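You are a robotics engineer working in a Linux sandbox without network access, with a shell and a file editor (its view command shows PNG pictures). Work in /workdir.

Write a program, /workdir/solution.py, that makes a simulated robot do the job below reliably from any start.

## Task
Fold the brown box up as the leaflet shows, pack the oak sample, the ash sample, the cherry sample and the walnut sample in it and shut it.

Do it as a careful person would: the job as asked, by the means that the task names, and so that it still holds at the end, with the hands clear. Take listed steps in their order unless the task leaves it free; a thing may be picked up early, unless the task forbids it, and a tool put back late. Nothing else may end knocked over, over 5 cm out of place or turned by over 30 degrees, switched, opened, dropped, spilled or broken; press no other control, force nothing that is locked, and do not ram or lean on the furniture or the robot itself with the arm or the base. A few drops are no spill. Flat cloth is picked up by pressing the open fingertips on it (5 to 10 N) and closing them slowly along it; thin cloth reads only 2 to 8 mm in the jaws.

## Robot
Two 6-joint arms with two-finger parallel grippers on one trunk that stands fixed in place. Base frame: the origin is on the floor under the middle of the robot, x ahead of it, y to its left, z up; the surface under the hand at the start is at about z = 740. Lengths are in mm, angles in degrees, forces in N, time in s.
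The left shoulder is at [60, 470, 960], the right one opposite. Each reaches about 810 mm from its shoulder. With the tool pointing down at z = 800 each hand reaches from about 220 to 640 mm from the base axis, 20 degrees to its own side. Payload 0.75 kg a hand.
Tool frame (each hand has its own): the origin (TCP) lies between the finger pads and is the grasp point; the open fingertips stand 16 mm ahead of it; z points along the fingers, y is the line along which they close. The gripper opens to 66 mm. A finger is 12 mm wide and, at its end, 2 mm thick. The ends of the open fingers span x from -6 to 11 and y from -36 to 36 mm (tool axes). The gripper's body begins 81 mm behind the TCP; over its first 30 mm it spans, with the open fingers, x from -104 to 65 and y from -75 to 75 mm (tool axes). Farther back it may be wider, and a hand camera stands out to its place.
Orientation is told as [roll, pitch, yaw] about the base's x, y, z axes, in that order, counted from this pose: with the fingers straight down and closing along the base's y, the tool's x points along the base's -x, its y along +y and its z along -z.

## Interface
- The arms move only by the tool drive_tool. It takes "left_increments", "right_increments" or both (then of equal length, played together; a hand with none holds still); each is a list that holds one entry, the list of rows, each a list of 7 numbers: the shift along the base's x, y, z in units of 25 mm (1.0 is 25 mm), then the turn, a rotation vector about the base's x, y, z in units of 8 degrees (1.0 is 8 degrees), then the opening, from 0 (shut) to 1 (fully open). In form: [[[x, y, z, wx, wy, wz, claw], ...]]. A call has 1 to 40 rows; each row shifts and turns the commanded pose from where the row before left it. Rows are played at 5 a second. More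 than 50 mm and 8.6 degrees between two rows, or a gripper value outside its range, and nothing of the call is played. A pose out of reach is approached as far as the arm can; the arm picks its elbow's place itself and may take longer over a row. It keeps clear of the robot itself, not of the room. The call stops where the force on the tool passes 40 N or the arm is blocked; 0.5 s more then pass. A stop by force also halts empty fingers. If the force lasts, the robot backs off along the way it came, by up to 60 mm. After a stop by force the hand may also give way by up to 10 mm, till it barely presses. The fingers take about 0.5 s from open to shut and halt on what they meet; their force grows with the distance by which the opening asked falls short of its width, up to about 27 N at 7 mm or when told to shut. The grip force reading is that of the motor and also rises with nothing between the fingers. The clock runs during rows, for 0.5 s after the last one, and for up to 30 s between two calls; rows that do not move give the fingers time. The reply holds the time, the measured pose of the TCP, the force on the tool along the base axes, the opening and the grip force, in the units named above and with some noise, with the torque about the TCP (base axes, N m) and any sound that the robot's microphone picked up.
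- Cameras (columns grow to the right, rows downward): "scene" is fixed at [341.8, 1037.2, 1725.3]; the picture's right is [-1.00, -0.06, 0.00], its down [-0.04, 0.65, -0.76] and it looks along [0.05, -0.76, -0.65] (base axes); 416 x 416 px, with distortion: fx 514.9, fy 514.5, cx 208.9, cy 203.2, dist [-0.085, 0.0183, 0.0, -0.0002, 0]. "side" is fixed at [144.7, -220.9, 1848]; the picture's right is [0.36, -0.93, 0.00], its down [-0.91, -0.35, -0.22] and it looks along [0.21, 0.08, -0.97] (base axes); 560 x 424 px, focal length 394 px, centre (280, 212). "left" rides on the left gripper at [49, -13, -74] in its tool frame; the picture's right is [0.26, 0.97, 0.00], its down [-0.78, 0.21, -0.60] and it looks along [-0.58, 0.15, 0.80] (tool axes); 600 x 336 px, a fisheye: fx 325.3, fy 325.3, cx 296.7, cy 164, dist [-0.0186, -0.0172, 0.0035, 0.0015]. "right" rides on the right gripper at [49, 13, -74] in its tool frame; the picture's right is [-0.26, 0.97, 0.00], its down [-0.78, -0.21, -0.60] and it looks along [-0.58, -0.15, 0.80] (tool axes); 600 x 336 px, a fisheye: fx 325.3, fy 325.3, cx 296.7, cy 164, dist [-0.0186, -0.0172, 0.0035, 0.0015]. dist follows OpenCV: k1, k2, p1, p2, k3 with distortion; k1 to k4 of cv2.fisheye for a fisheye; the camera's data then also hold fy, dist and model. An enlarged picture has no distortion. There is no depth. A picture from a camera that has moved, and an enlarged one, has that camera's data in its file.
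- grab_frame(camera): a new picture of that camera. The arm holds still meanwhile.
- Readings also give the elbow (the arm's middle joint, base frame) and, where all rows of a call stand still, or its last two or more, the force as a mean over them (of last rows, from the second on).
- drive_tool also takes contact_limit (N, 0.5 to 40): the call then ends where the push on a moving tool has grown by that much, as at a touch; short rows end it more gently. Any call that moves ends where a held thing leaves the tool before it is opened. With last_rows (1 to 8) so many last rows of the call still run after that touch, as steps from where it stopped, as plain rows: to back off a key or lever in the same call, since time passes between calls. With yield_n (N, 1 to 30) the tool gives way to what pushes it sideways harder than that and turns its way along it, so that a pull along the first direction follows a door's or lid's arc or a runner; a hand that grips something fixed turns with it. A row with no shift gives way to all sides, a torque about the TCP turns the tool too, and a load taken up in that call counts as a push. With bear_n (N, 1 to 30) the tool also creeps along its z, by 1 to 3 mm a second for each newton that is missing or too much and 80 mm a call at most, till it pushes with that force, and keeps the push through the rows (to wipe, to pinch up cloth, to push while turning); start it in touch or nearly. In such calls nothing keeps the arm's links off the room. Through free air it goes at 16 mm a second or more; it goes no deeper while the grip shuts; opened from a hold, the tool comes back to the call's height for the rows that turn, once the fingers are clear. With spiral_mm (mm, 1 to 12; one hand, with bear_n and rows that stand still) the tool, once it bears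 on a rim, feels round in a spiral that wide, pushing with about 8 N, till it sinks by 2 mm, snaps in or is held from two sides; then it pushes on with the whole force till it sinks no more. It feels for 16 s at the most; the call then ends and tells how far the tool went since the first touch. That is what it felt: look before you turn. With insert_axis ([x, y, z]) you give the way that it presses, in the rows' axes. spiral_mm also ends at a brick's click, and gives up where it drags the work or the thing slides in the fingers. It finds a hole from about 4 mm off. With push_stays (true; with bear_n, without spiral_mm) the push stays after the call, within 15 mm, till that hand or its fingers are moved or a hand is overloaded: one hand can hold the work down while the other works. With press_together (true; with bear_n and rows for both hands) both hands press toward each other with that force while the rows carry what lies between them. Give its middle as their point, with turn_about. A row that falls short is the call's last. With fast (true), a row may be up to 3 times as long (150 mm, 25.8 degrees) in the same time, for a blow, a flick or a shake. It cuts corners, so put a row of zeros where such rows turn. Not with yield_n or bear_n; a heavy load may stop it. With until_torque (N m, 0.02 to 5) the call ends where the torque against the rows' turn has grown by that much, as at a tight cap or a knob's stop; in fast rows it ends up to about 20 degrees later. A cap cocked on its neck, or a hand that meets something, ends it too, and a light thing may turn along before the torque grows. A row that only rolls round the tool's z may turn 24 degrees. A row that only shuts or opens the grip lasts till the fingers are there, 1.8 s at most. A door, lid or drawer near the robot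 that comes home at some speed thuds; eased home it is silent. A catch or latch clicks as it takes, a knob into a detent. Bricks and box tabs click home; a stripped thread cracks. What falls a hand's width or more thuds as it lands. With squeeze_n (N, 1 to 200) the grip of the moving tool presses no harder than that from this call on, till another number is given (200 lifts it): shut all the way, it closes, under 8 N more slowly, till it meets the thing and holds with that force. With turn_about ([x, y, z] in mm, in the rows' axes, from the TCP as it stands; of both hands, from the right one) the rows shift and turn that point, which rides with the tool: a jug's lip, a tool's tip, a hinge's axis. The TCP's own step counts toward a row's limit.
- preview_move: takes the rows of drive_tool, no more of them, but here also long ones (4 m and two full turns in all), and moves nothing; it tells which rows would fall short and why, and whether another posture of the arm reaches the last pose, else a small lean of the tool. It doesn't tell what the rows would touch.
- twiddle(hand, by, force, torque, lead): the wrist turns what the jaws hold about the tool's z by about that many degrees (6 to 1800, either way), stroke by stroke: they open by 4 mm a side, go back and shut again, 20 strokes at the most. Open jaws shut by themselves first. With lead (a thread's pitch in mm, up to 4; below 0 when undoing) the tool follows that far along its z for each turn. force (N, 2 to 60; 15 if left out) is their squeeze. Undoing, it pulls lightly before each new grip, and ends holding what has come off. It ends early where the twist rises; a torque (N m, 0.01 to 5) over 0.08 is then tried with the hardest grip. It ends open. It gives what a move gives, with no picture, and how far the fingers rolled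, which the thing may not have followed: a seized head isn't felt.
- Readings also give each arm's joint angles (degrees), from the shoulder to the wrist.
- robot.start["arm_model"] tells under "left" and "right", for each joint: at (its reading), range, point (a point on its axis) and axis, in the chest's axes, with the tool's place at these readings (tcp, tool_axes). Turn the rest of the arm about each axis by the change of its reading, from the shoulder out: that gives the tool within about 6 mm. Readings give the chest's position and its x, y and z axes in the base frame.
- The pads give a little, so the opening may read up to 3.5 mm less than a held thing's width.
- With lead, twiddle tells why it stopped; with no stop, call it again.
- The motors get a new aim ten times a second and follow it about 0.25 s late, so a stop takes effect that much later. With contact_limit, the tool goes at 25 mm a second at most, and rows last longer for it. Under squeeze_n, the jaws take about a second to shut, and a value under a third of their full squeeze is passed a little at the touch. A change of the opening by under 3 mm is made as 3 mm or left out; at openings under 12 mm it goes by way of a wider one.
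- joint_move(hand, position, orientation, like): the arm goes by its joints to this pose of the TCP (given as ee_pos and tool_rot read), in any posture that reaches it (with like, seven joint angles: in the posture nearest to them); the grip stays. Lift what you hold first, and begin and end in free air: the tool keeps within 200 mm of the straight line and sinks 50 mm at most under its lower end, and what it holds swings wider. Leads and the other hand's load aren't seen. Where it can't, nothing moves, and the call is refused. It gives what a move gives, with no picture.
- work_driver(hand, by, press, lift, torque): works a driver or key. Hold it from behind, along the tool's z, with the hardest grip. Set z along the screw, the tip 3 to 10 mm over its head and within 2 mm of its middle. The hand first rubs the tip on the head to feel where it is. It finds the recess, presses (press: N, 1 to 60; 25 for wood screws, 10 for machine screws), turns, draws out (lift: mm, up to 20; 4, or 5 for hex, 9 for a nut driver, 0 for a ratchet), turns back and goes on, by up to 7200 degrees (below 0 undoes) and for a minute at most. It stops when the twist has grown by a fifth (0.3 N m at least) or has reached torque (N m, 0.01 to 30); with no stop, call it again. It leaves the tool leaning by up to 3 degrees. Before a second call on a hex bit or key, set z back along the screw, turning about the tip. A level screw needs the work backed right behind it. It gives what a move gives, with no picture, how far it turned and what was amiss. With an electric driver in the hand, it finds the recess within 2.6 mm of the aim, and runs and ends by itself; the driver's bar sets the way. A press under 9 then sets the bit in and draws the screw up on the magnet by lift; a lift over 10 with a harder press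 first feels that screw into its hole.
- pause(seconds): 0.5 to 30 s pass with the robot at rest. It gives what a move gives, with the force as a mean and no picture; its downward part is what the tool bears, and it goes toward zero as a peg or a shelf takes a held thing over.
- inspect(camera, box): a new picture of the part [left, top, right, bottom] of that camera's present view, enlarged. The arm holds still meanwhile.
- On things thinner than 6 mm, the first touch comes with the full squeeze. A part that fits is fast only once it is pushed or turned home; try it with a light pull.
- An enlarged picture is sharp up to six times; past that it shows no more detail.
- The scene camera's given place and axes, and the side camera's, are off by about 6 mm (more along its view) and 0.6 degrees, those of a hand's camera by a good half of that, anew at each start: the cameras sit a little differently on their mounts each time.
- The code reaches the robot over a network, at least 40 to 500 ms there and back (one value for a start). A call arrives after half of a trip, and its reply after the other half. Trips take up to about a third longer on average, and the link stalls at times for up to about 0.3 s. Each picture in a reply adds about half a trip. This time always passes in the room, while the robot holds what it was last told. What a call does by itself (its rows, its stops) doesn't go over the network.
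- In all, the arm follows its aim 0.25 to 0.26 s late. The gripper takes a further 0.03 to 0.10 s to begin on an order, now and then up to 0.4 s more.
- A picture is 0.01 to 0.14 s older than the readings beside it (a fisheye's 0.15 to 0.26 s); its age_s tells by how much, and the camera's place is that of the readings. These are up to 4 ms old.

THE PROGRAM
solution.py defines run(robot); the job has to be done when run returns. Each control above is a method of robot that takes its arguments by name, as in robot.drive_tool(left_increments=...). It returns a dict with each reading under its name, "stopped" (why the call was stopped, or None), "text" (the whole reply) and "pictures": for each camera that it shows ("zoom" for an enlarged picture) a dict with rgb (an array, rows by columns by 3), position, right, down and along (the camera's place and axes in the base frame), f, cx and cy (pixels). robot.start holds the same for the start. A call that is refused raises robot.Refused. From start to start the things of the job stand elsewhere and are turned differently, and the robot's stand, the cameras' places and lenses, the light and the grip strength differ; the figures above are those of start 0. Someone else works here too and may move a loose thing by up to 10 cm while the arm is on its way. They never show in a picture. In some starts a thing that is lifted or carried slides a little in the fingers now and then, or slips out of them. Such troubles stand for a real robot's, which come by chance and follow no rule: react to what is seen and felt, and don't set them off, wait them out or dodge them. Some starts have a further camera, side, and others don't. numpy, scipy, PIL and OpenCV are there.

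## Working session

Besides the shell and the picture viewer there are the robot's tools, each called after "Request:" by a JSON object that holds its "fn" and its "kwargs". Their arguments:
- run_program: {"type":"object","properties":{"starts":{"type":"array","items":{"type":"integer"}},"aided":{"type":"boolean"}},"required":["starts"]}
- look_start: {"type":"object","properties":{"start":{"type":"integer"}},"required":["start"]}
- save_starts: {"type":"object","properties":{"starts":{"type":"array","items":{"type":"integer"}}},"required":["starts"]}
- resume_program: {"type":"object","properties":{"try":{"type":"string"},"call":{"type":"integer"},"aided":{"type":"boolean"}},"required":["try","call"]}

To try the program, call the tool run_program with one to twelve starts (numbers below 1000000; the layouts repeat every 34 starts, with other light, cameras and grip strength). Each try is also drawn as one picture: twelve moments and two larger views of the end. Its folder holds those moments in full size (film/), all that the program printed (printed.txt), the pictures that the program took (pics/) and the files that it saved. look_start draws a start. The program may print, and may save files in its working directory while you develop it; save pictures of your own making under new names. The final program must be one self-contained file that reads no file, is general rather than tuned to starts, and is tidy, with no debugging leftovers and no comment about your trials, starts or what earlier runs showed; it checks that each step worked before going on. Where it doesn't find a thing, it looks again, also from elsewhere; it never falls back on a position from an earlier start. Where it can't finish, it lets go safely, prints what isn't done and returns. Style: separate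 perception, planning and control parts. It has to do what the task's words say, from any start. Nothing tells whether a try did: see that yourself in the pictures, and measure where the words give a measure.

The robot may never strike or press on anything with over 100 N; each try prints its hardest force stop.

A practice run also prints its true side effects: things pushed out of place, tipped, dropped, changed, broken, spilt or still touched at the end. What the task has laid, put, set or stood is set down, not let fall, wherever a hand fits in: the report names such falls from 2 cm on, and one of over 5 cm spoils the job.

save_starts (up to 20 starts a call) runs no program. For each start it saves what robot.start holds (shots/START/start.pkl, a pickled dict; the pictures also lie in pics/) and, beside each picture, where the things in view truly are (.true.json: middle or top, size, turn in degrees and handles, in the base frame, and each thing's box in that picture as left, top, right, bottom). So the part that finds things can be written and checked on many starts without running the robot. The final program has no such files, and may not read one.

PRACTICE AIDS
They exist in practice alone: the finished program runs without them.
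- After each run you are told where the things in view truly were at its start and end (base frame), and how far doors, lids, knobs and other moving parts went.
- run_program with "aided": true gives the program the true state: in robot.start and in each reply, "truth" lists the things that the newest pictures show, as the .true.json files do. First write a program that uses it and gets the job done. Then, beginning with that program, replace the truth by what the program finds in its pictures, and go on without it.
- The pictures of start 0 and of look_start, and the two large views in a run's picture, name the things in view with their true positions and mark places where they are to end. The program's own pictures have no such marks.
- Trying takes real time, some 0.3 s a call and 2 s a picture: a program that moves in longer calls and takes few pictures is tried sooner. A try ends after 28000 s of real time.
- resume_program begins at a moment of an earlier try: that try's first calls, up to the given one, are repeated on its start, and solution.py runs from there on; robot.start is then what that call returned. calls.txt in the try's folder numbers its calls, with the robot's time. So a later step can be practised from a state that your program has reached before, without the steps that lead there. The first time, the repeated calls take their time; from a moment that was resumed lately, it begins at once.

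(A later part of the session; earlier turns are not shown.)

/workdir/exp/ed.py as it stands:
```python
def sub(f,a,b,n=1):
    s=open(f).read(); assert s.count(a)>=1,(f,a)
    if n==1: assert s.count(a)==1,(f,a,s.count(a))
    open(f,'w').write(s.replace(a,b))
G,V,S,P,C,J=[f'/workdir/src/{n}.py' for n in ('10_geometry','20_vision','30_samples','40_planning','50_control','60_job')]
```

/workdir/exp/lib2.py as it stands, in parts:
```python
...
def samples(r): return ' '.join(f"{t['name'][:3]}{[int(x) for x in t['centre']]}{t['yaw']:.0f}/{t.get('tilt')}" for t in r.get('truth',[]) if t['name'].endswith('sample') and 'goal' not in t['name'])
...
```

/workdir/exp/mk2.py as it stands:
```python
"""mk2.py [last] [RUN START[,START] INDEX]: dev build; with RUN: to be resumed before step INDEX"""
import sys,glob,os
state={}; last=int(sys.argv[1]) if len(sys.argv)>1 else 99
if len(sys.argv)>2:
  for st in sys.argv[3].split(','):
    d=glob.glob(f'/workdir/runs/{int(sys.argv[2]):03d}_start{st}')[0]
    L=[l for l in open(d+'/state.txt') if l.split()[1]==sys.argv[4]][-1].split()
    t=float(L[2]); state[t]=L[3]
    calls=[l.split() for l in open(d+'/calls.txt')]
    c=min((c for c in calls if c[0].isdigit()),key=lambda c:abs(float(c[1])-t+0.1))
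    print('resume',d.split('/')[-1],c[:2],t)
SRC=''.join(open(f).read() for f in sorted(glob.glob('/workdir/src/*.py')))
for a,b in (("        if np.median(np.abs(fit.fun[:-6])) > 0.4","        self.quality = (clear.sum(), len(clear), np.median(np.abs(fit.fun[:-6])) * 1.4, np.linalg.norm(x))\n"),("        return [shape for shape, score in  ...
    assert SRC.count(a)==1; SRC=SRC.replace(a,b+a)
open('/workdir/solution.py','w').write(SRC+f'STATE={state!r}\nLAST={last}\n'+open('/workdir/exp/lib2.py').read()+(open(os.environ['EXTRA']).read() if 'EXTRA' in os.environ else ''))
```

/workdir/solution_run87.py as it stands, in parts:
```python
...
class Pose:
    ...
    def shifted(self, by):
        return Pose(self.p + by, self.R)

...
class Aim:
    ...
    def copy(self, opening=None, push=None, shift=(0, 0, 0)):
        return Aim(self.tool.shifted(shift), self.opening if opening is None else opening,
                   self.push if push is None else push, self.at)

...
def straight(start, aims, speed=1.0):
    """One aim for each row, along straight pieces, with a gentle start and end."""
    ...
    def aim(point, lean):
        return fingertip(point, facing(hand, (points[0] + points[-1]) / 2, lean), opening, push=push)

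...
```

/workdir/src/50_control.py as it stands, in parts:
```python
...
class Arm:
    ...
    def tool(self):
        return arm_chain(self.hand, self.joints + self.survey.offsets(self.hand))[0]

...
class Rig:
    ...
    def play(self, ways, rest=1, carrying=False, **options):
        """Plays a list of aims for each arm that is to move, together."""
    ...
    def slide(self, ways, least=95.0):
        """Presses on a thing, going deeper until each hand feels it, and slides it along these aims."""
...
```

```bash
cd /workdir && ./log.sh 88 371583 0 1 | cut -c1-250 | grep -v "^ see " | tail -48; ls runs 2>/dev/null | tail -3; cat log.sh
```

```text
== 0 finding the box and the samples real 0 oak[415, 281, 750]-150/0 ash[243, -440, 750]-127/0 che[438, 440, 750]110/0 wal[539, -360, 750]47/0
4 explore<attempt L[301 255 187] e[2 -1 -2] F[3 -4 0] w66 R[305 -191 189] e[1 -0 -1] F[-3 -4 0] w66 B(347,-118,-34) 
9 explore<attempt L[-135 228 157] e[-1 -0 1] F[-3 -1 1] w66 R[15 -92 155] e[-0 0 -1] F[1 5 0] w66 B(-0,3,1) 
 missing left 0.000 | 
 missing right 0.004 | 
16 explore<attempt L[-125 284 156] e[0 -1 -0] F[1 -1 0] w66 R[70 -102 160] e[0 2 4] F[2 3 -1] w66 B(0,4,1) 
 missing left 0.000 | 
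 missing right 0.003 | 
21 explore<attempt L[-117 335 164] e[-1 3 2] F[-9 -1 -0] w66 R[117 -116 160] e[2 -3 -2] F[-2 -4 -0] w66 B(-1,3,1) 
 missing left 0.000 | 
 missing right 0.002 | 
25 overview<explore L[-206 443 193] e[0 -3 -2] F[6 2 -1] w66 R[203 -149 195] e[-2 3 0] F[3 2 -0] w66 B(-1,4,1) 
28 overview<explore L[-348 490 219] e[-2 -0 0] F[1 2 -0] w66 R[197 -299 219] e[0 -1 1] F[4 3 0] w66 B(-1,4,1) 
offsets ['scene', 'side'] [0.8 0.1 -0.2 -1.2 0. 1.6] [0.6 0.4 0.3 -2.3 -0.7 -1.2] {'oak': '[416 276]', 'ash': '[240 -448]', 'cherry': '[436 436]', 'walnut': '[536 -360]'}
== 1 making room real 44 oak[415, 281, 750]-150/0 ash[243, -440, 750]-127/0 che[438, 440, 750]110/0 wal[539, -360, 750]47/0
35 see_sample<reach_for L[-203 292 104] e[0 0 -1] F[-1 0 1] w66 B(-1,4,1) 
38 take<make_room L[-168 370 88] e[1 3 0] F[-4 -0 1] w66 B(-1,4,1) oak[415, 281, 750]-150/0 ash[243, -440, 750]-127/0 che[438, 440, 750]110/0 wal[539, -360, 750]47/0
40 take<make_room L[-167 366 33] e[1 -2 1] F[-1 2 2] w66 B(-1,4,1) oak[415, 281, 750]-150/0 ash[243, -440, 750]-127/0 che[438, 440, 750]110/0 wal[539, -360, 750]47/0
41 settle<take L[-169 366 32] e[-0 -1 -0] F[-1 1 2] w66 B(-1,4,1) oak[415, 281, 750]-150/0 ash[243, -440, 750]-127/0 che[438, 440, 750]110/0 wal[539, -360, 750]47/0
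42 take<make_room L[-168 366 9] e[0 -2 1] F[-1 -1 1] w66 B(-1,4,1) oak[415, 281, 750]-150/0 ash[243, -440, 750]-127/0 che[438, 440, 750]110/0 wal[539, -360, 750]47/0
44 grip<take L[-169 366 8] e[-0 -2 0] F[1 -0 4] w45 B(-1,4,1) oak[416, 279, 750]-150/0 ash[243, -440, 750]-127/0 che[438, 440, 750]110/0 wal[539, -360, 750]47/0
45 make_room<attempt L[-170 367 37] e[-1 -1 -1] F[0 -0 -4] w45 B(-1,4,1) 
48 put<park L[-134 479 38] e[-1 0 0] F[-4 -1 1] w45 B(-1,4,1) oak[509, 351, 780]165/0 ash[243, -440, 750]-127/0 che[438, 440, 750]110/0 wal[539, -360, 750]47/0
50 set_down<put L[-132 478 8] e[0 -1 0] F[-0 -1 12] w45 B(-1,4,1) oak[509, 349, 750]165/0 ash[243, -440, 750]-127/0 che[438, 440, 750]110/0 wal[539, -360, 750]47/0
53 grip<set_down L[-132 478 8] e[1 -1 0] F[1 1 -0] w56 B(-1,4,1) oak[509, 349, 750]165/0 ash[243, -440, 750]-127/0 che[438, 440, 750]110/0 wal[539, -360, 750]47/0
54 lift<set_down L[-133 478 63] e[-0 -1 -0] F[0 -1 -3] w56 B(-1,4,1) oak[509, 349, 750]165/0 ash[243, -440, 750]-127/0 che[438, 440, 750]110/0 wal[539, -360, 750]47/0
57 see_sample<reach_for R[72 -351 130] e[1 2 -1] F[3 2 -0] w66 B(-1,4,1) 
60 slide<slide R[95 -325 33] e[-2 -1 -1] F[-0 1 2] w27 B(-1,4,1) oak[509, 349, 750]165/0 ash[275, -520, 750]-126/0 che[438, 440, 750]110/0 wal[539, -360, 750]47/0
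62 slide<slide R[96 -325 18] e[-1 -1 -2] F[1 -0 2] w27 B(-1,4,1) oak[509, 349, 750]165/0 ash[275, -520, 750]-126/0 che[438, 440, 750]110/0 wal[539, -360, 750]47/0
63 slide<slide R[96 -326 16] e[-1 -2 -2] F[1 1 2] w27 B(-1,4,1) oak[509, 349, 750]165/0 ash[275, -520, 750]-126/0 che[438, 440, 750]110/0 wal[539, -360, 750]47/0
64 slide<slide R[96 -326 15] e[-1 -2 -1] F[2 1 2] w27 B(-1,4,1) oak[509, 349, 750]165/0 ash[275, -520, 750]-126/0 che[438, 440, 750]110/0 wal[539, -360, 750]47/0
65 slide<slide R[96 -326 12] e[-1 -2 -2] F[1 0 2] w27 B(-1,4,1) oak[509, 349, 750]165/0 ash[275, -520, 750]-126/0 che[438, 440, 750]110/0 wal[539, -360, 750]47/0
66 slide<slide R[95 -326 11] e[-1 -2 -1] F[1 0 2] w27 B(-1,4,1) oak[509, 349, 750]165/0 ash[275, -520, 750]-126/0 che[438, 440, 750]110/0 wal[539, -360, 750]47/0
67 slide<slide R[95 -327 8] e[-2 -3 -2] F[-1 1 1] w27 B(-1,4,1) oak[509, 349, 750]165/0 ash[275, -520, 750]-126/0 che[438, 440, 750]110/0 wal[539, -360, 750]47/0
70 slide<slide R[171 -348 8] e[3 -3 -0] F[-4 -2 2] w27 B(-1,4,1) oak[509, 349, 750]165/0 ash[293, -554, 750]-144/0 che[438, 440, 750]110/0 wal[539, -360, 750]47/0
72 slide<slide R[170 -348 41] e[2 -3 3] F[-0 -1 -4] w27 B(-1,4,1) oak[509, 349, 750]165/0 ash[293, -554, 750]-144/0 che[438, 440, 750]110/0 wal[539, -360, 750]47/0
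76 see_sample<reach_for R[166 -430 107] e[2 -0 2] F[3 0 -2] w64 B(-1,4,1) 
78 see_sample<reach_for R[171 -470 102] e[-3 0 -4] F[-3 2 -1] w64 B(-1,4,1) 
088_start204025
088_start371583
x077_start225382
# log.sh RUN START FROM TO [exclude]
awk -v a=$3 -v b=$4 '/^== /{s=$2} s>=a&&s<=b' /workdir/runs/$(printf %03d $1)_start$2/out.txt | grep -v "${5:-^xxx}" | sed 's/\b[lr]s=\(89\|90\)//g; s/\b[lr]fe=\(89\|90\)//g; s/\b[lr]be=-\?[0-3]\b//g; s/  */ /g; s/\[ /[/g' | cut -c1-${W:-170}
```

```bash
cd /workdir && sed -n 1,330p src/60_job.py
```

```text
# ======================================================================================
# The job
# ======================================================================================

class Scout:
    """Moves the cameras about and keeps track of the box and the samples."""

    def __init__(self, rig):
        self.rig, self.survey = rig, rig.survey
        self.cameras = [name for name in ("scene", "side") if name in rig.robot.start["pictures"]]
        self.samples, self.chart, self.fixed = {}, None, None
        self.overviews = 0

    def arm_at(self, point):
        return self.rig.arms["left" if point[1] > 0 else "right"]

    @property
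    def fore(self):
        """The arm at the box's front."""
        return self.arm_at(-self.survey.box.R[:, 1])

    @property
    def aft(self):
        """The arm at the box's lid."""
        return self.arm_at(self.survey.box.R[:, 1])

    def look_at(self, points, distance, **turns):
        """Each hand takes a picture of the point on its side."""
        goals = {}
        for point in points:
            arm = self.arm_at(point)
            height = clearance(self.survey.box, self.survey.angles, point, point, 30) - 30
            goals[arm] = viewing(point, facing(arm.hand, point, **turns), distance + height)
        self.rig.travel(goals)
        return [self.rig.look(arm.hand) for arm in goals]

    def overview(self):
        """Pictures of both ends of the table, from other places each time, and from the fixed cameras."""
        views, aside = [], (0, 60, -60)[self.overviews % 3]
        self.overviews += 1
        for x, y, lean in ((540, 330 + aside, 0), (400, 480 - aside / 2, -15)):
            views += self.look_at([vec(x, y, TABLE_Z), vec(x, -y, TABLE_Z)], 330, lean=lean)
        return views + [self.rig.look(name) for name in self.cameras]

    def ends(self):
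        """Points near the two ends of the box, one for each hand to look at."""
        ends = sorted(self.survey.box @ [(0, 220, 0), (0, -110, 0)], key=lambda point: -point[1])
        return [np.clip(ends[0], (340, 150, 0), (400, 300, 1e3)), np.clip(ends[1], (340, -300, 0), (400, -150, 1e3))]

    def explore(self):
        """Finds the blank and the samples, and learns from the blank how far the arms' readings are off."""
        self.survey.forget()
        views = [self.rig.look(name) for name in self.cameras] + self.look_at(self.ends(), 300, lean=-15)
        self.survey.unsettle(25, 5, find_blank(views))
        misfits = sum(not self.survey.absorb(view) for view in views)
        for distance, lean, tilt, spin in ((260, 0, -20, -75), (260, 0, 20, 75), (280, -25, -25, 0)):
            for view in self.look_at(self.ends(), distance, lean=lean, tilt=tilt, spin=spin):
                misfits += not self.survey.absorb(view) or self.survey.missing(view) > ASKEW
                views.append(view)
        if misfits > 2:
            raise Trouble("the pictures of the blank do not agree")
        chart = Chart(views + self.overview(), self.survey)
        blocks = chart.blocks()
        if len(blocks) < 4:
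            raise Trouble("not all samples are to be seen")
        self.chart, self.samples = chart, chart.named(blocks[:4])
        movable = chart.covered(work_zone(self.survey.box, self.survey.box)[:-1] + self.outlines())
        bare = cv2.morphologyEx(np.uint8(chart.bare), cv2.MORPH_CLOSE, np.ones((5, 5))) > 0
        self.fixed = ~bare & (chart.room(movable) > 20)

    def outlines(self, but=None):
        return [pose @ SAMPLE_CORNERS for name, pose in self.samples.items() if name != but]

    def check_box(self, arm):
        """Makes sure that the box has not been moved, from where the hand is. Gives the picture."""
        view, survey = self.rig.look(arm.hand), self.survey
        if survey.missing(view) > ASKEW and distance(survey.seek([view, self.rig.look("scene")], survey.angles), survey.box) > 25:
            raise Trouble("the box has moved")
        return view

    def see_box(self, arm, surely=False):
        """Measures the box's place anew, from where the hand is. Gives the picture.

        From close by, too little of the outline may show; then the last place stands, unless it is needed surely.
        """
        view = self.check_box(arm)
        if not self.survey.follow(view) and surely:
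            raise Trouble("the box is not where it was")
        return view

    def find_box(self):
        """Measures the box's place with both hands, also where it has moved far or a part has sprung back."""
        survey = self.survey
        shapes = LID_SHAPES if "back" in survey.angles else FRONT_SHAPES if 13 < survey.angles.get("front", 0) < 80 else []
        for lean in (-10, -22):
            views = self.look_at(self.ends(), 280, lean=lean)
            if shapes or max(survey.missing(view) for view in views) > ASKEW:
                survey.relocate(views + [self.rig.look("scene")], shapes)
            survey.unsettle(10, 3)
            if sum(survey.absorb(view) for view in views):
                return
        raise Trouble("the box is not to be seen")

    def stand_over(self):
        """Brings the fore hand's camera over the box, and the other hand away."""
        self.rig.travel({self.aft: standing_by(self.aft.hand)})
        self.rig.travel({self.fore: viewing(vec(0, 0, 0), upright(-Y), 300).placed(self.survey.box)})

    def look_inside(self):
        """Poses of the samples in the box."""
        self.stand_over()
        view = self.see_box(self.fore)
        return samples_in_box(view, self.survey.camera(view), self.survey.box)

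    def search(self):
        """Looks all over the table for the samples that are not packed yet."""
        blocks = Chart(self.overview(), self.survey).blocks(0.55)
        gaps = [[np.linalg.norm(block.p - pose.p) for block in blocks] for pose in self.samples.values()]
        names = list(self.samples)
        for i, j in zip(*linear_sum_assignment(np.square(gaps))):
            self.samples[names[i]] = blocks[j]

    def see_sample(self, name):
        """Hovers over a sample and measures its pose. Gives the arm that did."""
        for _ in range(4):
            guess = self.samples[name]
            arm = self.arm_at(guess.p)
            self.rig.travel({arm: sample_view(arm.hand, guess)})
            view = self.rig.look(arm.hand)
            others = [pose for other, pose in self.samples.items() if other != name]
            blocks = [block for block in Chart([view], self.survey).blocks(0.5)
                      if all(np.linalg.norm(block.p - other.p) > 35 for other in others)]
            block = min(blocks, key=lambda block: np.linalg.norm(block.p - guess.p), default=None)
            pose = block and np.linalg.norm(block.p - guess.p) < 160 and fit_sample(view, self.survey.camera(view), block)
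            if not pose:
                self.search()
                continue
            self.samples[name] = pose
            if np.linalg.norm(pose.p - guess.p) < 25 and abs(wrap(2 * (pose.yaw - guess.yaw))) < 50:
                return arm
        raise Trouble(f"the {name} sample is not to be seen")


class Packer:
    """Handles the samples."""

    SLOTS = [(x, y, CARD) for x in (31, -31) for y in (46, -32)]

    def __init__(self, rig, scout):
        self.rig, self.scout, self.survey = rig, scout, rig.survey
        self.filled, self.fallen = [], False

    def is_on(self, pose, slot, within):
        return np.linalg.norm(self.survey.box @ slot - pose.p) < within

    def slide(self, arm, name):
        """Slides a sample to where the hand can take it."""
        scout, box = self.scout, self.survey.box
        blocked = scout.fixed | scout.chart.covered(scout.outlines(name) + work_zone(box, box)[:-1])
        aims = slide_into_reach(scout.chart, arm.hand, scout.samples[name], blocked)
        self.rig.slide({arm: aims}, 60)
        scout.samples[name] = scout.samples[name].shifted(aims[-1].tool.p - aims[0].tool.p)

    def reach_for(self, name):
        """Hovers over a sample, having slid it into reach if need be. Gives the arm and its grip."""
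        for _ in range(4):
            arm = self.scout.see_sample(name)
            aim = gripping_aim(arm.hand, self.scout.samples[name])
            if aim:
                return arm, aim
            self.slide(arm, name)
        raise Trouble(f"the {name} sample does not come into reach")

    def reach_in(self, name):
        """The arm and its grip for a sample that has fallen into the box, or None if there is none."""
        scout = self.scout
        for pose in scout.look_inside():
            if not any(self.is_on(pose, slot, 20) for slot in self.filled):
                aim = gripping_aim(scout.fore.hand, pose, NARROW)
                if not aim:
                    raise Trouble(f"the {name} sample has fallen where it cannot be gripped")
                scout.samples[name] = pose
                return scout.fore, aim
        self.rig.travel({scout.fore: standing_by(scout.fore.hand)})
        return None

    def take(self, name):
        """Grips a sample. Gives the arm."""
        rig = self.rig
        for _ in range(4):
            arm, aim = self.fallen and self.reach_in(name) or self.reach_for(name)
            rig.travel({arm: aim.copy(shift=80 * Z)}, 80)
            rig.move(arm, aim.copy(shift=24 * Z), speed=1.5)
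            rig.settle(arm)
            rig.move(arm, aim)
            if arm.astray < 8:
                rig.grip(arm, 0, squeeze_n=200)
                if arm.loaded:
                    return arm
                rig.grip(arm, OPENING)
            rig.lift(arm, 40)
        raise Trouble(f"the {name} sample cannot be gripped")

    def set_down(self, arm, aim):
        rig = self.rig
        rig.settle(arm, carrying=True)
        rig.move(arm, aim.copy(opening=0, shift=4 * Z), aim.copy(opening=0, push=-5 * Z), speed=0.7, carrying=True)
        if arm.astray > 12:
            raise Trouble("something is in the sample's way")
        if not arm.loaded:
            raise Slipped("a sample slipped from the fingers")
        rig.grip(arm, NARROW)
        rig.lift(arm, 55)

    def put(self, arm, name, place):
        """Sets the held sample down on the table."""
        aim = gripping_aim(arm.hand, place, 0)
        self.rig.travel({arm: aim.copy(shift=30 * Z)}, 38, carrying=True)
        self.set_down(arm, aim)
        self.scout.samples[name] = place

    def shift(self, name, carry):
        """Takes a sample and has it carried somewhere. If that fails, the sample goes back to where it was."""
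        for _ in range(4):
            arm = self.take(name)
            try:
                self.rig.move(arm, arm.aim.copy(shift=30 * Z), carrying=True, rest=0)
                return carry(arm, name)
            except Slipped:
                tool, survey = arm.tool, self.survey
                self.fallen = bool(survey.angles) and clearance(survey.box, survey.angles, tool.p, tool.p, 0) > 0
                if not self.fallen:
                    self.scout.samples[name] = on_table(*tool.p[:2], tool.yaw)
                self.rig.grip(arm, NARROW)
            except Trouble:
                if arm.loaded:
                    self.put(arm, name, self.scout.samples[name])
                raise
        raise Trouble(f"the {name} sample keeps slipping")

    def make_room(self):
        """Brings all samples within reach and out of the blank's way."""
        scout, chart, box = self.scout, self.scout.chart, self.survey.box
        zone = chart.covered(work_zone(box, working_place(box)))

        def park(arm, name):
            taken = scout.fixed | zone | chart.covered(scout.outlines(name))
            self.put(arm, name, parking_place(chart, arm.hand, scout.samples[name], taken))

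        for name in scout.samples:
            if not gripping_aim(scout.arm_at(scout.samples[name].p).hand, scout.samples[name]):
                self.reach_for(name)
            if chart.room(zone)[chart.covered([scout.samples[name] @ SAMPLE_CORNERS])].min() < 28:
                self.shift(name, park)

    def stow(self, arm, name):
        """Carries the held sample into the box and sets it down on the free place nearest to that arm's end."""
        rig, box = self.rig, self.survey.box
        end = np.sign((box.inverse() @ SHOULDER[arm.hand])[1])
        slot = max((slot for slot in self.SLOTS if slot not in self.filled), key=lambda slot: end * slot[1])
        aim = fingertip(slot + 8 * Z, leaning(upright(end * Y), end * Y, GRIP_LEAN), 0).placed(box)
        height = clearance(box, self.survey.angles, arm.tool.p, box @ slot, 85)
        entry = [aim.copy(shift=box.R @ vec(0, 170, height - 11))] if end > 0 else []
        entry.append(aim.copy(shift=70 * Z))
        rig.travel({arm: entry[0]}, 80, carrying=True)
        self.scout.check_box(arm)
        rig.move(arm, *entry[1:], aim.copy(shift=28 * Z), carrying=True)
        self.set_down(arm, aim)
        self.filled.append(slot)
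        self.fallen = False
        del self.scout.samples[name]
        rig.move(arm, *[aim.copy(opening=OPENING) for aim in reversed(entry)], speed=1.5)
        rig.travel({arm: standing_by(arm.hand)})

    def pack(self, name):
        if name in self.scout.samples:
            self.shift(name, self.stow)

    def count(self):
        """Counts the samples in the box. One that is not there after all is looked for on the table and packed."""
        scout = self.scout
        inside = scout.look_inside()
        if len(inside) < len(self.SLOTS):
            self.filled = [slot for slot in self.SLOTS if any(self.is_on(pose, slot, 30) for pose in inside)]
            blocks = Chart(scout.overview(), self.survey).blocks()[:len(self.SLOTS) - len(inside)]
            scout.samples = {f"{word} stray": block for word, block in zip(("first", "second", "third", "fourth"), blocks)}
            for name in list(scout.samples):
                self.pack(name)
            if len(inside) + len(blocks) < len(self.SLOTS):
                print(f"Only {len(inside) + len(blocks)} samples are to be seen, though each was set down in the box.")


class Folder:
    """Folds the box. The fore hand works at its front, the aft hand at its lid; one holds while the other folds."""

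    def __init__(self, rig, scout):
        self.rig, self.scout, self.survey = rig, scout, rig.survey
        self.angles, self.laid_out = self.survey.angles, False

    @property
    def fore(self):
        return self.scout.fore

    @property
    def aft(self):
        return self.scout.aft

    def move(self, arm, *aims, **options):
        """Like the rig's, with the aims in the box's frame."""
        self.rig.move(arm, *[aim.placed(self.survey.box) for aim in aims], **options)

    def travel(self, arm, aim):
        self.rig.travel({arm: aim.placed(self.survey.box)})

    def withdraw(self, arm, *by):
        free = arm.aim.copy(push=(0, 0, 0))
        self.rig.move(arm, free, free.copy(shift=self.survey.box.R @ by), speed=1.5, rest=0)

    def hold(self, arm, aim, most=33):
        """Presses the box down on the table, unless the hand does so already, with at most this reading of force."""
        if not arm.pushing or distance(arm.aim.tool, aim.placed(self.survey.box).tool) > 20:
            other = self.fore if arm is self.aft else self.aft
            if other.pushing:
                self.rig.travel({other: standing_by(other.hand)})
            self.travel(arm, aim.copy(push=(0, 0, 0), shift=75 * Z))
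            self.scout.check_box(arm)
            self.move(arm, aim.copy(push=(0, 0, 0), shift=22 * Z), speed=1.5)
            arm.anchor()
```

```bash
cd /workdir && ls runs | grep 371583; d=runs/087_start371583; ls $d; cat $d/printed.txt | tail -5; cut -c1-200 $d/calls.txt | sed -n 52,110p
```

```text
087_start371583
088_start371583
calls.txt
film
film.png
pics
printed.txt
solution.py
While making room: the ash sample does not come into reach.
While making room: the ash sample does not come into reach.
While making room: the ash sample does not come into reach.
Not done: making room, laying the blank out, raising the far side, raising the near side, folding the far front ear, folding the near front ear, righting the sides, curling the inner wall, rolling the front wall over, locking its tabs, folding the far wing, folding the near wing, folding the flap, folding the far back ear, folding the near back ear, raising the back wall, packing the oak sample, packing the ash sample, packing the cherry sample, packing the walnut sample, counting the samples, shutting the box, checking that its wings are in.
52 82.1 s drive_tool
53 83.5 s drive_tool
54 86.6 s drive_tool
55 88.3 s drive_tool
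56 91.7 s drive_tool
57 91.9 s grab_frame
58 97.0 s drive_tool
59 97.2 s grab_frame
60 97.6 s grab_frame
61 101.1 s drive_tool
62 101.3 s grab_frame
63 101.7 s grab_frame
64 102.1 s grab_frame
65 102.5 s grab_frame
66 105.9 s drive_tool
67 106.1 s grab_frame
68 108.8 s drive_tool
69 110.1 s drive_tool
70 113.2 s drive_tool
71 115.0 s drive_tool
72 118.3 s drive_tool
73 118.6 s grab_frame
74 122.0 s drive_tool
75 122.2 s grab_frame
76 124.9 s drive_tool
77 126.2 s drive_tool
78 128.8 s drive_tool
79 130.5 s drive_tool
80 131.6 s drive_tool
81 132.9 s drive_tool
82 133.9 s drive_tool
83 135.0 s drive_tool
84 136.6 s drive_tool
85 137.7 s drive_tool
86 140.5 s drive_tool
87 144.3 s drive_tool
88 144.5 s grab_frame
89 144.9 s grab_frame
90 148.3 s drive_tool
91 148.6 s grab_frame
92 148.9 s grab_frame
93 151.8 s drive_tool
94 152.0 s grab_frame
95 152.4 s grab_frame
96 152.7 s grab_frame
97 153.1 s grab_frame
98 156.5 s drive_tool
99 156.7 s grab_frame
100 159.4 s drive_tool
101 160.7 s drive_tool
102 163.3 s drive_tool
103 165.0 s drive_tool
104 170.6 s drive_tool
105 170.8 s grab_frame
106 176.2 s drive_tool
107 176.5 s grab_frame
108 179.2 s drive_tool
109 180.6 s drive_tool
110 183.1 s drive_tool
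```

```bash
cd /workdir && grep -n "def slide_into_reach" -A48 src/40_planning.py; cat src/50_control.py
```

```text
220:def slide_into_reach(chart, hand, sample, blocked):
221-    """Aims that slide a sample by the shortest free straight way to where it can be taken."""
222-    top = sample.p + SAMPLE[2] * Z
223-    outline = sample @ SAMPLE_CORNERS
224-    blocked = blocked & ~chart.covered([outline])
225-    for length in range(50, 300, 25):
226-        for way in (turn(Z, a) @ unit((SHOULDER[hand] - top) * vec(1, 1, 0)) for a in sorted(range(-180, 180, 15), key=abs)):
227-            if (all(gripping_aim(hand, sample.shifted(way * (length - short))) for short in (0, 30))
228-                    and not blocked[chart.covered([np.vstack([outline, outline + way * (length + 10)])])].any()):
229-                aims = sliding_aims(hand, [top + way * length * t for t in (0, *eased(length / 10))], 28, 8)
230-                if aims:
231-                    return aims
232-    raise Trouble("a sample lies out of reach")
233-
234-
235-def pressing(spot, toward, lean, press):
236-    """Both fingertips on the card at a spot, the hand leaning out of the other's way."""
237-    R = leaning(upright(Y), toward, lean)
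238-    at = vec(5.5 * toward[1], 0, TIP)
239-    return Aim(Pose(spot + CARD * Z - R @ at, R), 50.0, -press * Z, at)
240-
241-
242-def crease_moment(angle, length):
243-    """What it takes, in N mm, to fold a crease of this length to an angle."""
244-    return 0.8 * length * min(1.0, (angle + 5) / 20)
245-
246-
247-class Fold:
248-    """The aims, in the box's frame, that raise a flat panel and fold it over."""
249-
250-    def __init__(self, name, crease, outward, width, length, R, inset=10.0, stiff_from=180.0, lean=0.0):
251-        self.name, self.crease, self.outward, self.R = name, crease, outward, R
252-        self.width, self.length, self.inset, self.stiff_from, self.lean = width, length, inset, stiff_from, lean
253-        self.span = width + inset - 1
254-
255-    def nip(self, roll, opening, lift=0.0, out=0.0, press=0.0, inward=0.0):
256-        """One finger presses inside the crease; the other takes the free edge and rises as the hand rolls."""
257-        R = leaning(self.R, -self.outward, roll)
258-        return fingertip(self.crease + (out - self.inset) * self.outward + (CARD + lift) * Z, R, opening,
259-                         -self.outward, -press * Z - inward * self.outward)
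260-
261-    def direction(self, angle):
262-        return self.outward * math.cos(math.radians(angle)) + Z * math.sin(math.radians(angle))
263-
264-    def outer_tip(self, point, angle, push):
265-        """While the panel is low, the hand may lean outward, so that its inner finger does not drag on the card."""
266-        R = leaning(self.R, self.outward, np.interp(angle, (20, 55), (self.lean, 0)))
267-        return fingertip(point, R, OPENING, self.outward, push)
268-


# ======================================================================================
# Control
# ======================================================================================

class Arm:
    """One arm. Turns true tool poses into orders that allow for its sag, friction and softness."""

    FRICTION = vec(0.2, 0.64, 0.34, 0.07, 0.0, 0.15)
    GIVE = np.degrees(1 / vec(46, 200, 190, 100, 90, 10.4))
    TRAIL = vec(0.25, 0.0, 0.0, 0.05, 0.45, 0.2)

    def __init__(self, hand, survey, reading):
        self.hand, self.survey = hand, survey
        self.note(reading)
        self.opening = min(OPENING, self.width)
        self.heading = np.zeros(6)
        self.goal = self.joints
        self.order = self.joints + self.sag(self.joints)
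        self.aim = Aim(self.tool, self.opening)

    def note(self, reading):
        R = Rotation.from_euler("xyz", reading[self.hand + "_tool_rot"], degrees=True).as_matrix() @ TOOL_DOWN
        listed = np.delete(np.array(reading[self.hand + "_joint angles"], float), 2)
        exact = arm_joints(self.hand, Pose(reading[self.hand + "_ee_pos"], R))
        self.joints = exact if exact is not None and np.abs(exact - listed).max() < 1 else listed
        self.width = reading[self.hand + "_gripper_width"]
        self.force = np.array(reading[self.hand + "_contact_force"], float)

    @property
    def tool(self):
        return arm_chain(self.hand, self.joints + self.survey.offsets(self.hand))[0]

    @property
    def astray(self):
        """How far the tool is from its aim."""
        return distance(self.tool, self.aim.tool)

    @property
    def pushing(self):
        return self.aim.push.any()

    @property
    def loaded(self):
        """Whether the jaws are shut on something as wide as a sample."""
        return self.opening == 0 and abs(self.width + 1.5 - SAMPLE[1]) < 5

    def sag(self, q):
        tool, _, points = arm_chain(self.hand, q)
        elbow, wrist, hand = (np.linalg.norm((p - points[0])[:2]) for p in (points[2], points[3], tool @ (-110 * Z)))
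        return vec(0, -(0.9 * elbow + 0.9 * wrist + 1.9 * hand) / 1000, -0.2, 0, 0, 0)

    def bend(self, q, aim):
        """How far beyond the goal the joints have to be told to go, to push as wanted."""
        tool, axes, points = arm_chain(self.hand, q)
        return self.GIVE * (np.cross(axes, (tool @ aim.at - points) / 1000) @ aim.push)

    def rows(self, aims):
        """Rows for drive_tool that pass through these aims, one row each."""
        rows = []
        for aim in aims:
            goal = posture(self.hand, aim.tool) - self.survey.offsets(self.hand)
            step = goal - self.goal
            self.heading = np.clip(self.heading + step / 0.15, -1, 1)
            order = goal + self.sag(goal) + self.FRICTION * self.heading + self.bend(goal, aim)
            rows.append(self.row(order + self.TRAIL * step * (aim is not aims[-1]), aim.opening))
            self.goal, self.aim = goal, aim
        return rows

    def row(self, order, opening):
        before, after = arm_chain(self.hand, self.order)[0], arm_chain(self.hand, order)[0]
        shift, spin = after.p - before.p, turn_between(before.R, after.R)
        share = min(1.0, 49.5 / max(np.linalg.norm(shift), 1e-9), 8.5 / max(np.linalg.norm(spin), 1e-9))
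        if share < 1:
            order = posture(self.hand, nudged(before, share * np.r_[shift, spin]))
        self.order, self.opening = order, opening
        return [float(v) for v in (*(share * shift / 25), *(share * spin / 8), np.clip(opening / OPENING, 0, 1))]

    def anchor(self, trust=1.0):
        """At rest, the joints show where the standing order truly lies, given that the push is as planned."""
        shown = self.joints + self.sag(self.joints) + self.FRICTION * self.heading + self.bend(self.joints, self.aim)
        self.order = self.order + trust * (shown - self.order)
        self.goal = self.joints

    def halted(self):
        """After a stop, the arm is told to stay where it stands, and pushes no more."""
        self.heading, self.aim = np.zeros(6), Aim(self.tool, self.opening)
        self.anchor()


class Rig:
    """Both arms and the cameras."""

    def __init__(self, robot):
        self.robot, self.survey = robot, Survey()
        self.arms = {hand: Arm(hand, self.survey, robot.start) for hand in SHOULDER}
        self.reply, self.clicks = robot.start, 0

    def play(self, ways, rest=1, carrying=False, **options):
        """Plays a list of aims for each arm that is to move, together."""
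        count = max((len(aims) + rest for aims in ways.values()), default=0)
        ways = {arm: aims + [aims[-1].copy() for _ in range(count - len(aims))] for arm, aims in ways.items()}
        done = 0
        while done < count:
            standing = {arm: arm.aim for arm in self.arms.values() if arm not in ways}
            self.drive({arm: aims[done:done + 40] for arm, aims in ways.items()}, **options)
            stop = self.reply["stopped"]
            if not stop:
                if "out of reach" in self.reply["text"] and max(arm.astray for arm in ways) > 30:
                    for arm in ways:
                        arm.halted()
                    raise Trouble("a pose is out of reach")
                done += 40
                continue
            for arm in self.arms.values():
                arm.halted()
            pressing_on = {arm: [aim, aim.copy()] for arm, aim in standing.items() if aim.push.any()}
            if pressing_on:
                self.drive(pressing_on)
            if "left the tool" not in stop:
                raise Trouble(stop)
            if carrying:
                raise Slipped("a sample slipped from the fingers")
            row = re.search(r"row (\d+)", stop)
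            done += max(1, int(row.group(1)) - 1) if row else 40

    def drive(self, ways, **options):
        """One call of drive_tool. If it cannot be made, all stays as it was."""
        before = {arm: dict(vars(arm)) for arm in ways}
        try:
            rows = {arm.hand + "_increments": [arm.rows(aims)] for arm, aims in ways.items()}
            self.reply = self.robot.drive_tool(**rows, **options)
        except (Trouble, self.robot.Refused) as reason:
            for arm in ways:
                vars(arm).update(before[arm])
            raise Trouble(f"a move cannot be made: {reason}") from reason
        self.clicks += sum(line.count("click") for line in self.reply["text"].splitlines() if "heard" in line)
        for arm in self.arms.values():
            arm.note(self.reply)

    def move(self, arm, *aims, speed=1.0, **options):
        self.play({arm: straight(arm.aim, aims, speed)}, **options)

    def settle(self, arm, **options):
        """Takes out what is left of the error, in free air."""
        for _ in range(3):
            if arm.astray < 2:
                return
            arm.anchor(0.75)
            self.play({arm: [arm.aim]}, **options)

    def ease(self, arm, most):
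        """Pushes less if the force reads higher than this, so that a jolt does not stop the work."""
        excess, push = np.linalg.norm(arm.force) - most, arm.aim.push
        if excess > 1:
            self.play({arm: [arm.aim.copy(push=push * max(1 - excess / np.linalg.norm(push), 0.4))]})

    def travel(self, goals, least=95.0, **options):
        """Takes hands through free air to these aims, over the box and at least so high over the table."""
        ways = {}
        for arm, aim in goals.items():
            if arm.pushing:
                self.lift(arm, 30)
            height = clearance(self.survey.box, self.survey.angles, arm.tool.p, aim.tool.p, least)
            ways[arm] = detour(arm.hand, arm.aim, aim, height)
        self.play(ways, rest=2, **options)
        for arm in goals:
            arm.anchor()

    def lift(self, arm, by):
        """Stops pushing and goes straight up."""
        free = arm.aim.copy(push=(0, 0, 0))
        self.move(arm, free, free.copy(shift=by * Z), speed=1.5, rest=0)

    def slide(self, ways, least=95.0):
        """Presses on a thing, going deeper until each hand feels it, and slides it along these aims."""
        self.travel({arm: aims[0].copy(push=(0, 0, 0), shift=14 * Z) for arm, aims in ways.items()}, least)
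        free, light = {arm: arm.force[2] for arm in ways}, list(ways)
        for _ in range(6):
            self.play({arm: straight(arm.aim, [ways[arm][0].copy(push=ways[arm][0].push * Z)]) for arm in light})
            light = [arm for arm in light if arm.force[2] - free[arm] < 10]
            ways = {arm: [aim.copy(shift=-2 * Z * (arm in light)) for aim in aims] for arm, aims in ways.items()}
            if not light:
                break
        self.play(ways, rest=2)
        self.play({arm: straight(arm.aim, [arm.aim.copy(push=(0, 0, 0), shift=up * Z) for up in (0, 30)], 1.5) for arm in ways})

    def grip(self, arm, opening, rest=2, **options):
        self.play({arm: [arm.aim.copy(opening=opening)]}, rest=rest, **options)

    def let_go(self):
        """Sets down what a hand still carries, and takes both hands up, off the work; the one that holds it down last."""
        for arm in sorted(self.arms.values(), key=lambda arm: -arm.aim.push[2]):
            if arm.loaded:
                with suppress(Trouble):
                    self.move(arm, arm.aim.copy(shift=(TABLE_Z + 22 - arm.tool.p[2]) * Z), contact_limit=10)
            with suppress(Trouble):
                self.move(arm, arm.aim.copy(push=(0, 0, 0)))
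                self.grip(arm, max(arm.opening, min(arm.width + 14, OPENING)), squeeze_n=200)
                self.lift(arm, max(TABLE_Z + 110 - arm.tool.p[2], 10))

    def look(self, camera):
        picture = self.robot.grab_frame(camera=camera)["pictures"][camera]
        return View(picture, camera, self.arms[camera].joints if camera in self.arms else None)
```

```bash
cd /workdir && d=runs/087_start371583; ls $d/pics | tr '\n' ' ' | cut -c1-1500; echo; ls $d/film; cat exp/mont.py
```

```text
000_left.json 000_left.png 000_right.json 000_right.png 000_scene.json 000_scene.png 000_side.json 000_side.png 001_scene.json 001_scene.png 002_side.json 002_side.png 004_left.json 004_left.png 005_right.json 005_right.png 008_left.json 008_left.png 009_right.json 009_right.png 012_left.json 012_left.png 013_right.json 013_right.png 015_left.json 015_left.png 016_right.json 016_right.png 019_left.json 019_left.png 020_right.json 020_right.png 023_left.json 023_left.png 024_right.json 024_right.png 025_scene.json 025_scene.png 026_side.json 026_side.png 028_left.json 028_left.png 043_right.json 043_right.png 051_right.json 051_right.png 054_left.json 054_left.png 055_right.json 055_right.png 057_left.json 057_left.png 058_right.json 058_right.png 059_scene.json 059_scene.png 060_side.json 060_side.png 062_right.json 062_right.png 070_right.json 070_right.png 073_left.json 073_left.png 074_right.json 074_right.png 076_left.json 076_left.png 077_right.json 077_right.png 078_scene.json 078_scene.png 079_side.json 079_side.png 081_right.json 081_right.png 089_right.json 089_right.png 092_right.json 092_right.png 108_left.json 108_left.png 109_right.json 109_right.png 111_left.json 111_left.png 112_right.json 112_right.png 114_left.json 114_left.png 116_right.json 116_right.png 117_scene.json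 117_scene.png 118_side.json 118_side.png 120_right.json 120_right.png 127_right.json 127_right.png 130_right.json 130_right.png 137_right.json 137_right.png 139_right.json 139_right.png 146_r

00_0s.png
01_21s.png
02_34s.png
03_58s.png
04_76s.png
05_102s.png
06_122s.png
07_152s.png
08_176s.png
09_228s.png
10_262s.png
11_315s.png
import sys,glob,os
from PIL import Image, ImageDraw
def mont(files,cols,out='/tmp/m.png',scale=1.0,label=True):
    ims=[Image.open(f).convert('RGB') for f in files]
    if scale!=1: ims=[i.resize((int(i.width*scale),int(i.height*scale)),Image.LANCZOS) for i in ims]
    w=max(i.width for i in ims);h=max(i.height for i in ims)
    W=Image.new('RGB',(w*cols,h*((len(ims)+cols-1)//cols)))
    for k,(i,f) in enumerate(zip(ims,files)):
        W.paste(i,(w*(k%cols),h*(k//cols)))
        if label: ImageDraw.Draw(W).text((w*(k%cols)+3,h*(k//cols)+3),os.path.basename(f)[:-4],fill=(255,255,0))
    W.save(out)
if __name__=='__main__':
    cols=int(sys.argv[1]); scale=float(sys.argv[2]); mont(sys.argv[3:],cols,scale=scale)
```

View /workdir/runs/087_start371583/film.png

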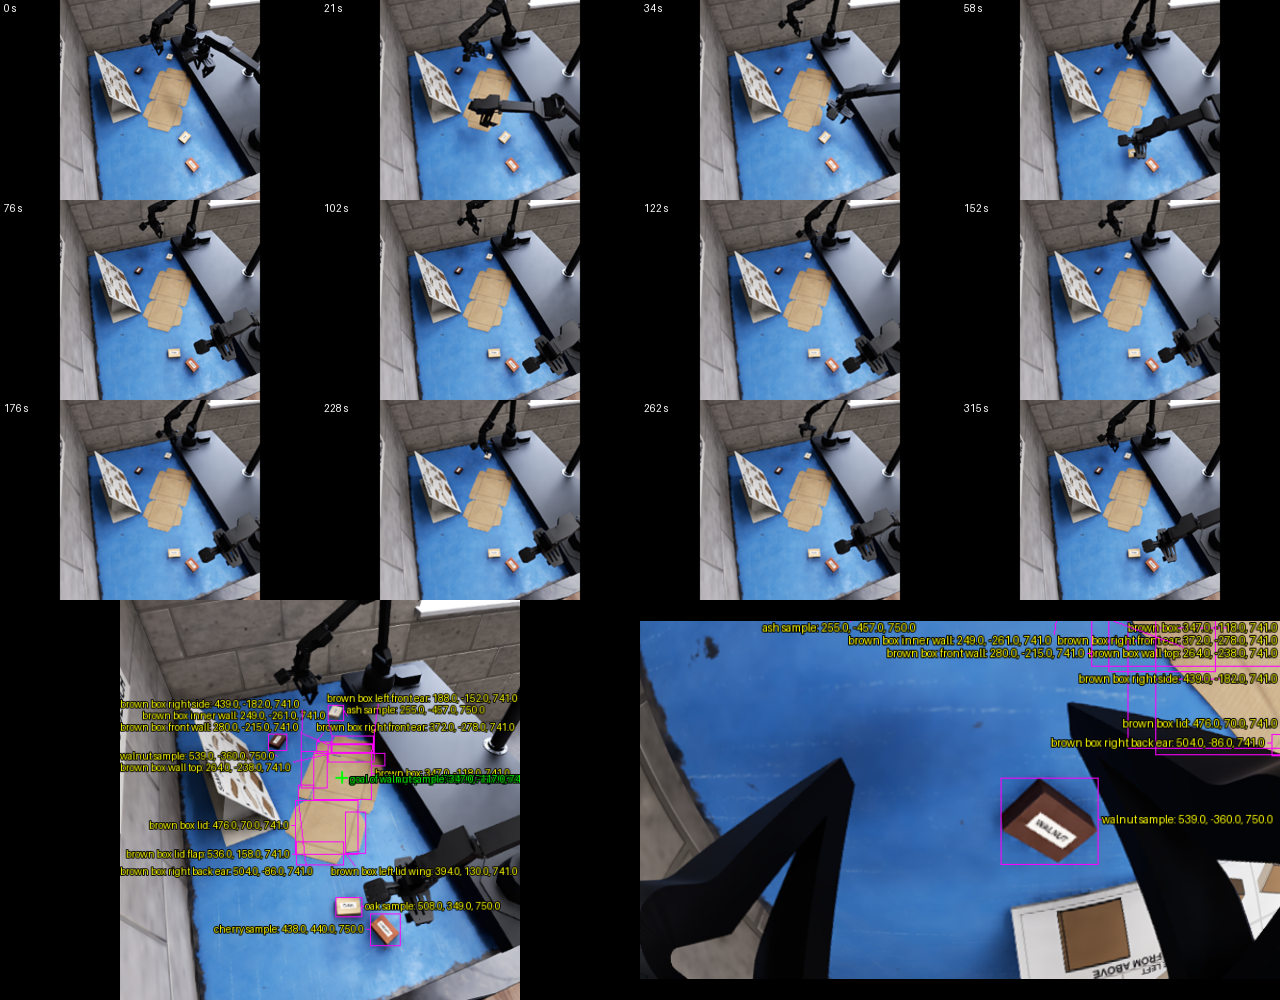

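```bash
cd /workdir && python3 - <<'EOF'
exec(open('exp/ed.py').read())
sub(C, '''        """Presses on a thing, going deeper until each hand feels it, and slides it along these aims."""
''', '''        """Presses on a thing, going deeper until each hand feels it, and slides it along these aims. Tells whether it did."""
''')
sub(C, '''                break
        self.play(ways, rest=2)
        self.play({arm: straight(arm.aim, [arm.aim.copy(push=(0, 0, 0), shift=up * Z) for up in (0, 30)], 1.5) for arm in ways})
''', '''                break
        felt = all(arm.force[2] - free[arm] > 3 for arm in light)
        if felt:
            self.play(ways, rest=2)
        self.play({arm: straight(arm.aim, [arm.aim.copy(push=(0, 0, 0), shift=up * Z) for up in (0, 30)], 1.5) for arm in ways})
        return felt
''')
sub(J, '''        self.rig.slide({arm: aims}, 60)
        scout.samples[name] = scout.samples[name].shifted(aims[-1].tool.p - aims[0].tool.p)
''', '''        if self.rig.slide({arm: aims}, 60):
            scout.samples[name] = scout.samples[name].shifted(aims[-1].tool.p - aims[0].tool.p)
''')
EOF
grep -c "slide<slide" runs/088_*/out.txt; grep -l "slide<reach_for\|slide<slide" runs/08[456]*/out.txt runs/077*/out.txt | head; python3 exp/mk2.py 1
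```

```text
runs/088_start170009/out.txt:9
runs/088_start170016/out.txt:8
runs/088_start170025/out.txt:8
runs/088_start170028/out.txt:4
runs/088_start170031/out.txt:5
runs/088_start204009/out.txt:8
runs/088_start204025/out.txt:9
runs/088_start371583/out.txt:9
runs/084_start172133/out.txt
runs/084_start182902/out.txt
runs/084_start191755/out.txt
runs/084_start225382/out.txt
runs/084_start278627/out.txt
runs/084_start399595/out.txt
runs/084_start497650/out.txt
runs/084_start561077/out.txt
runs/084_start674078/out.txt
runs/084_start781575/out.txt
```

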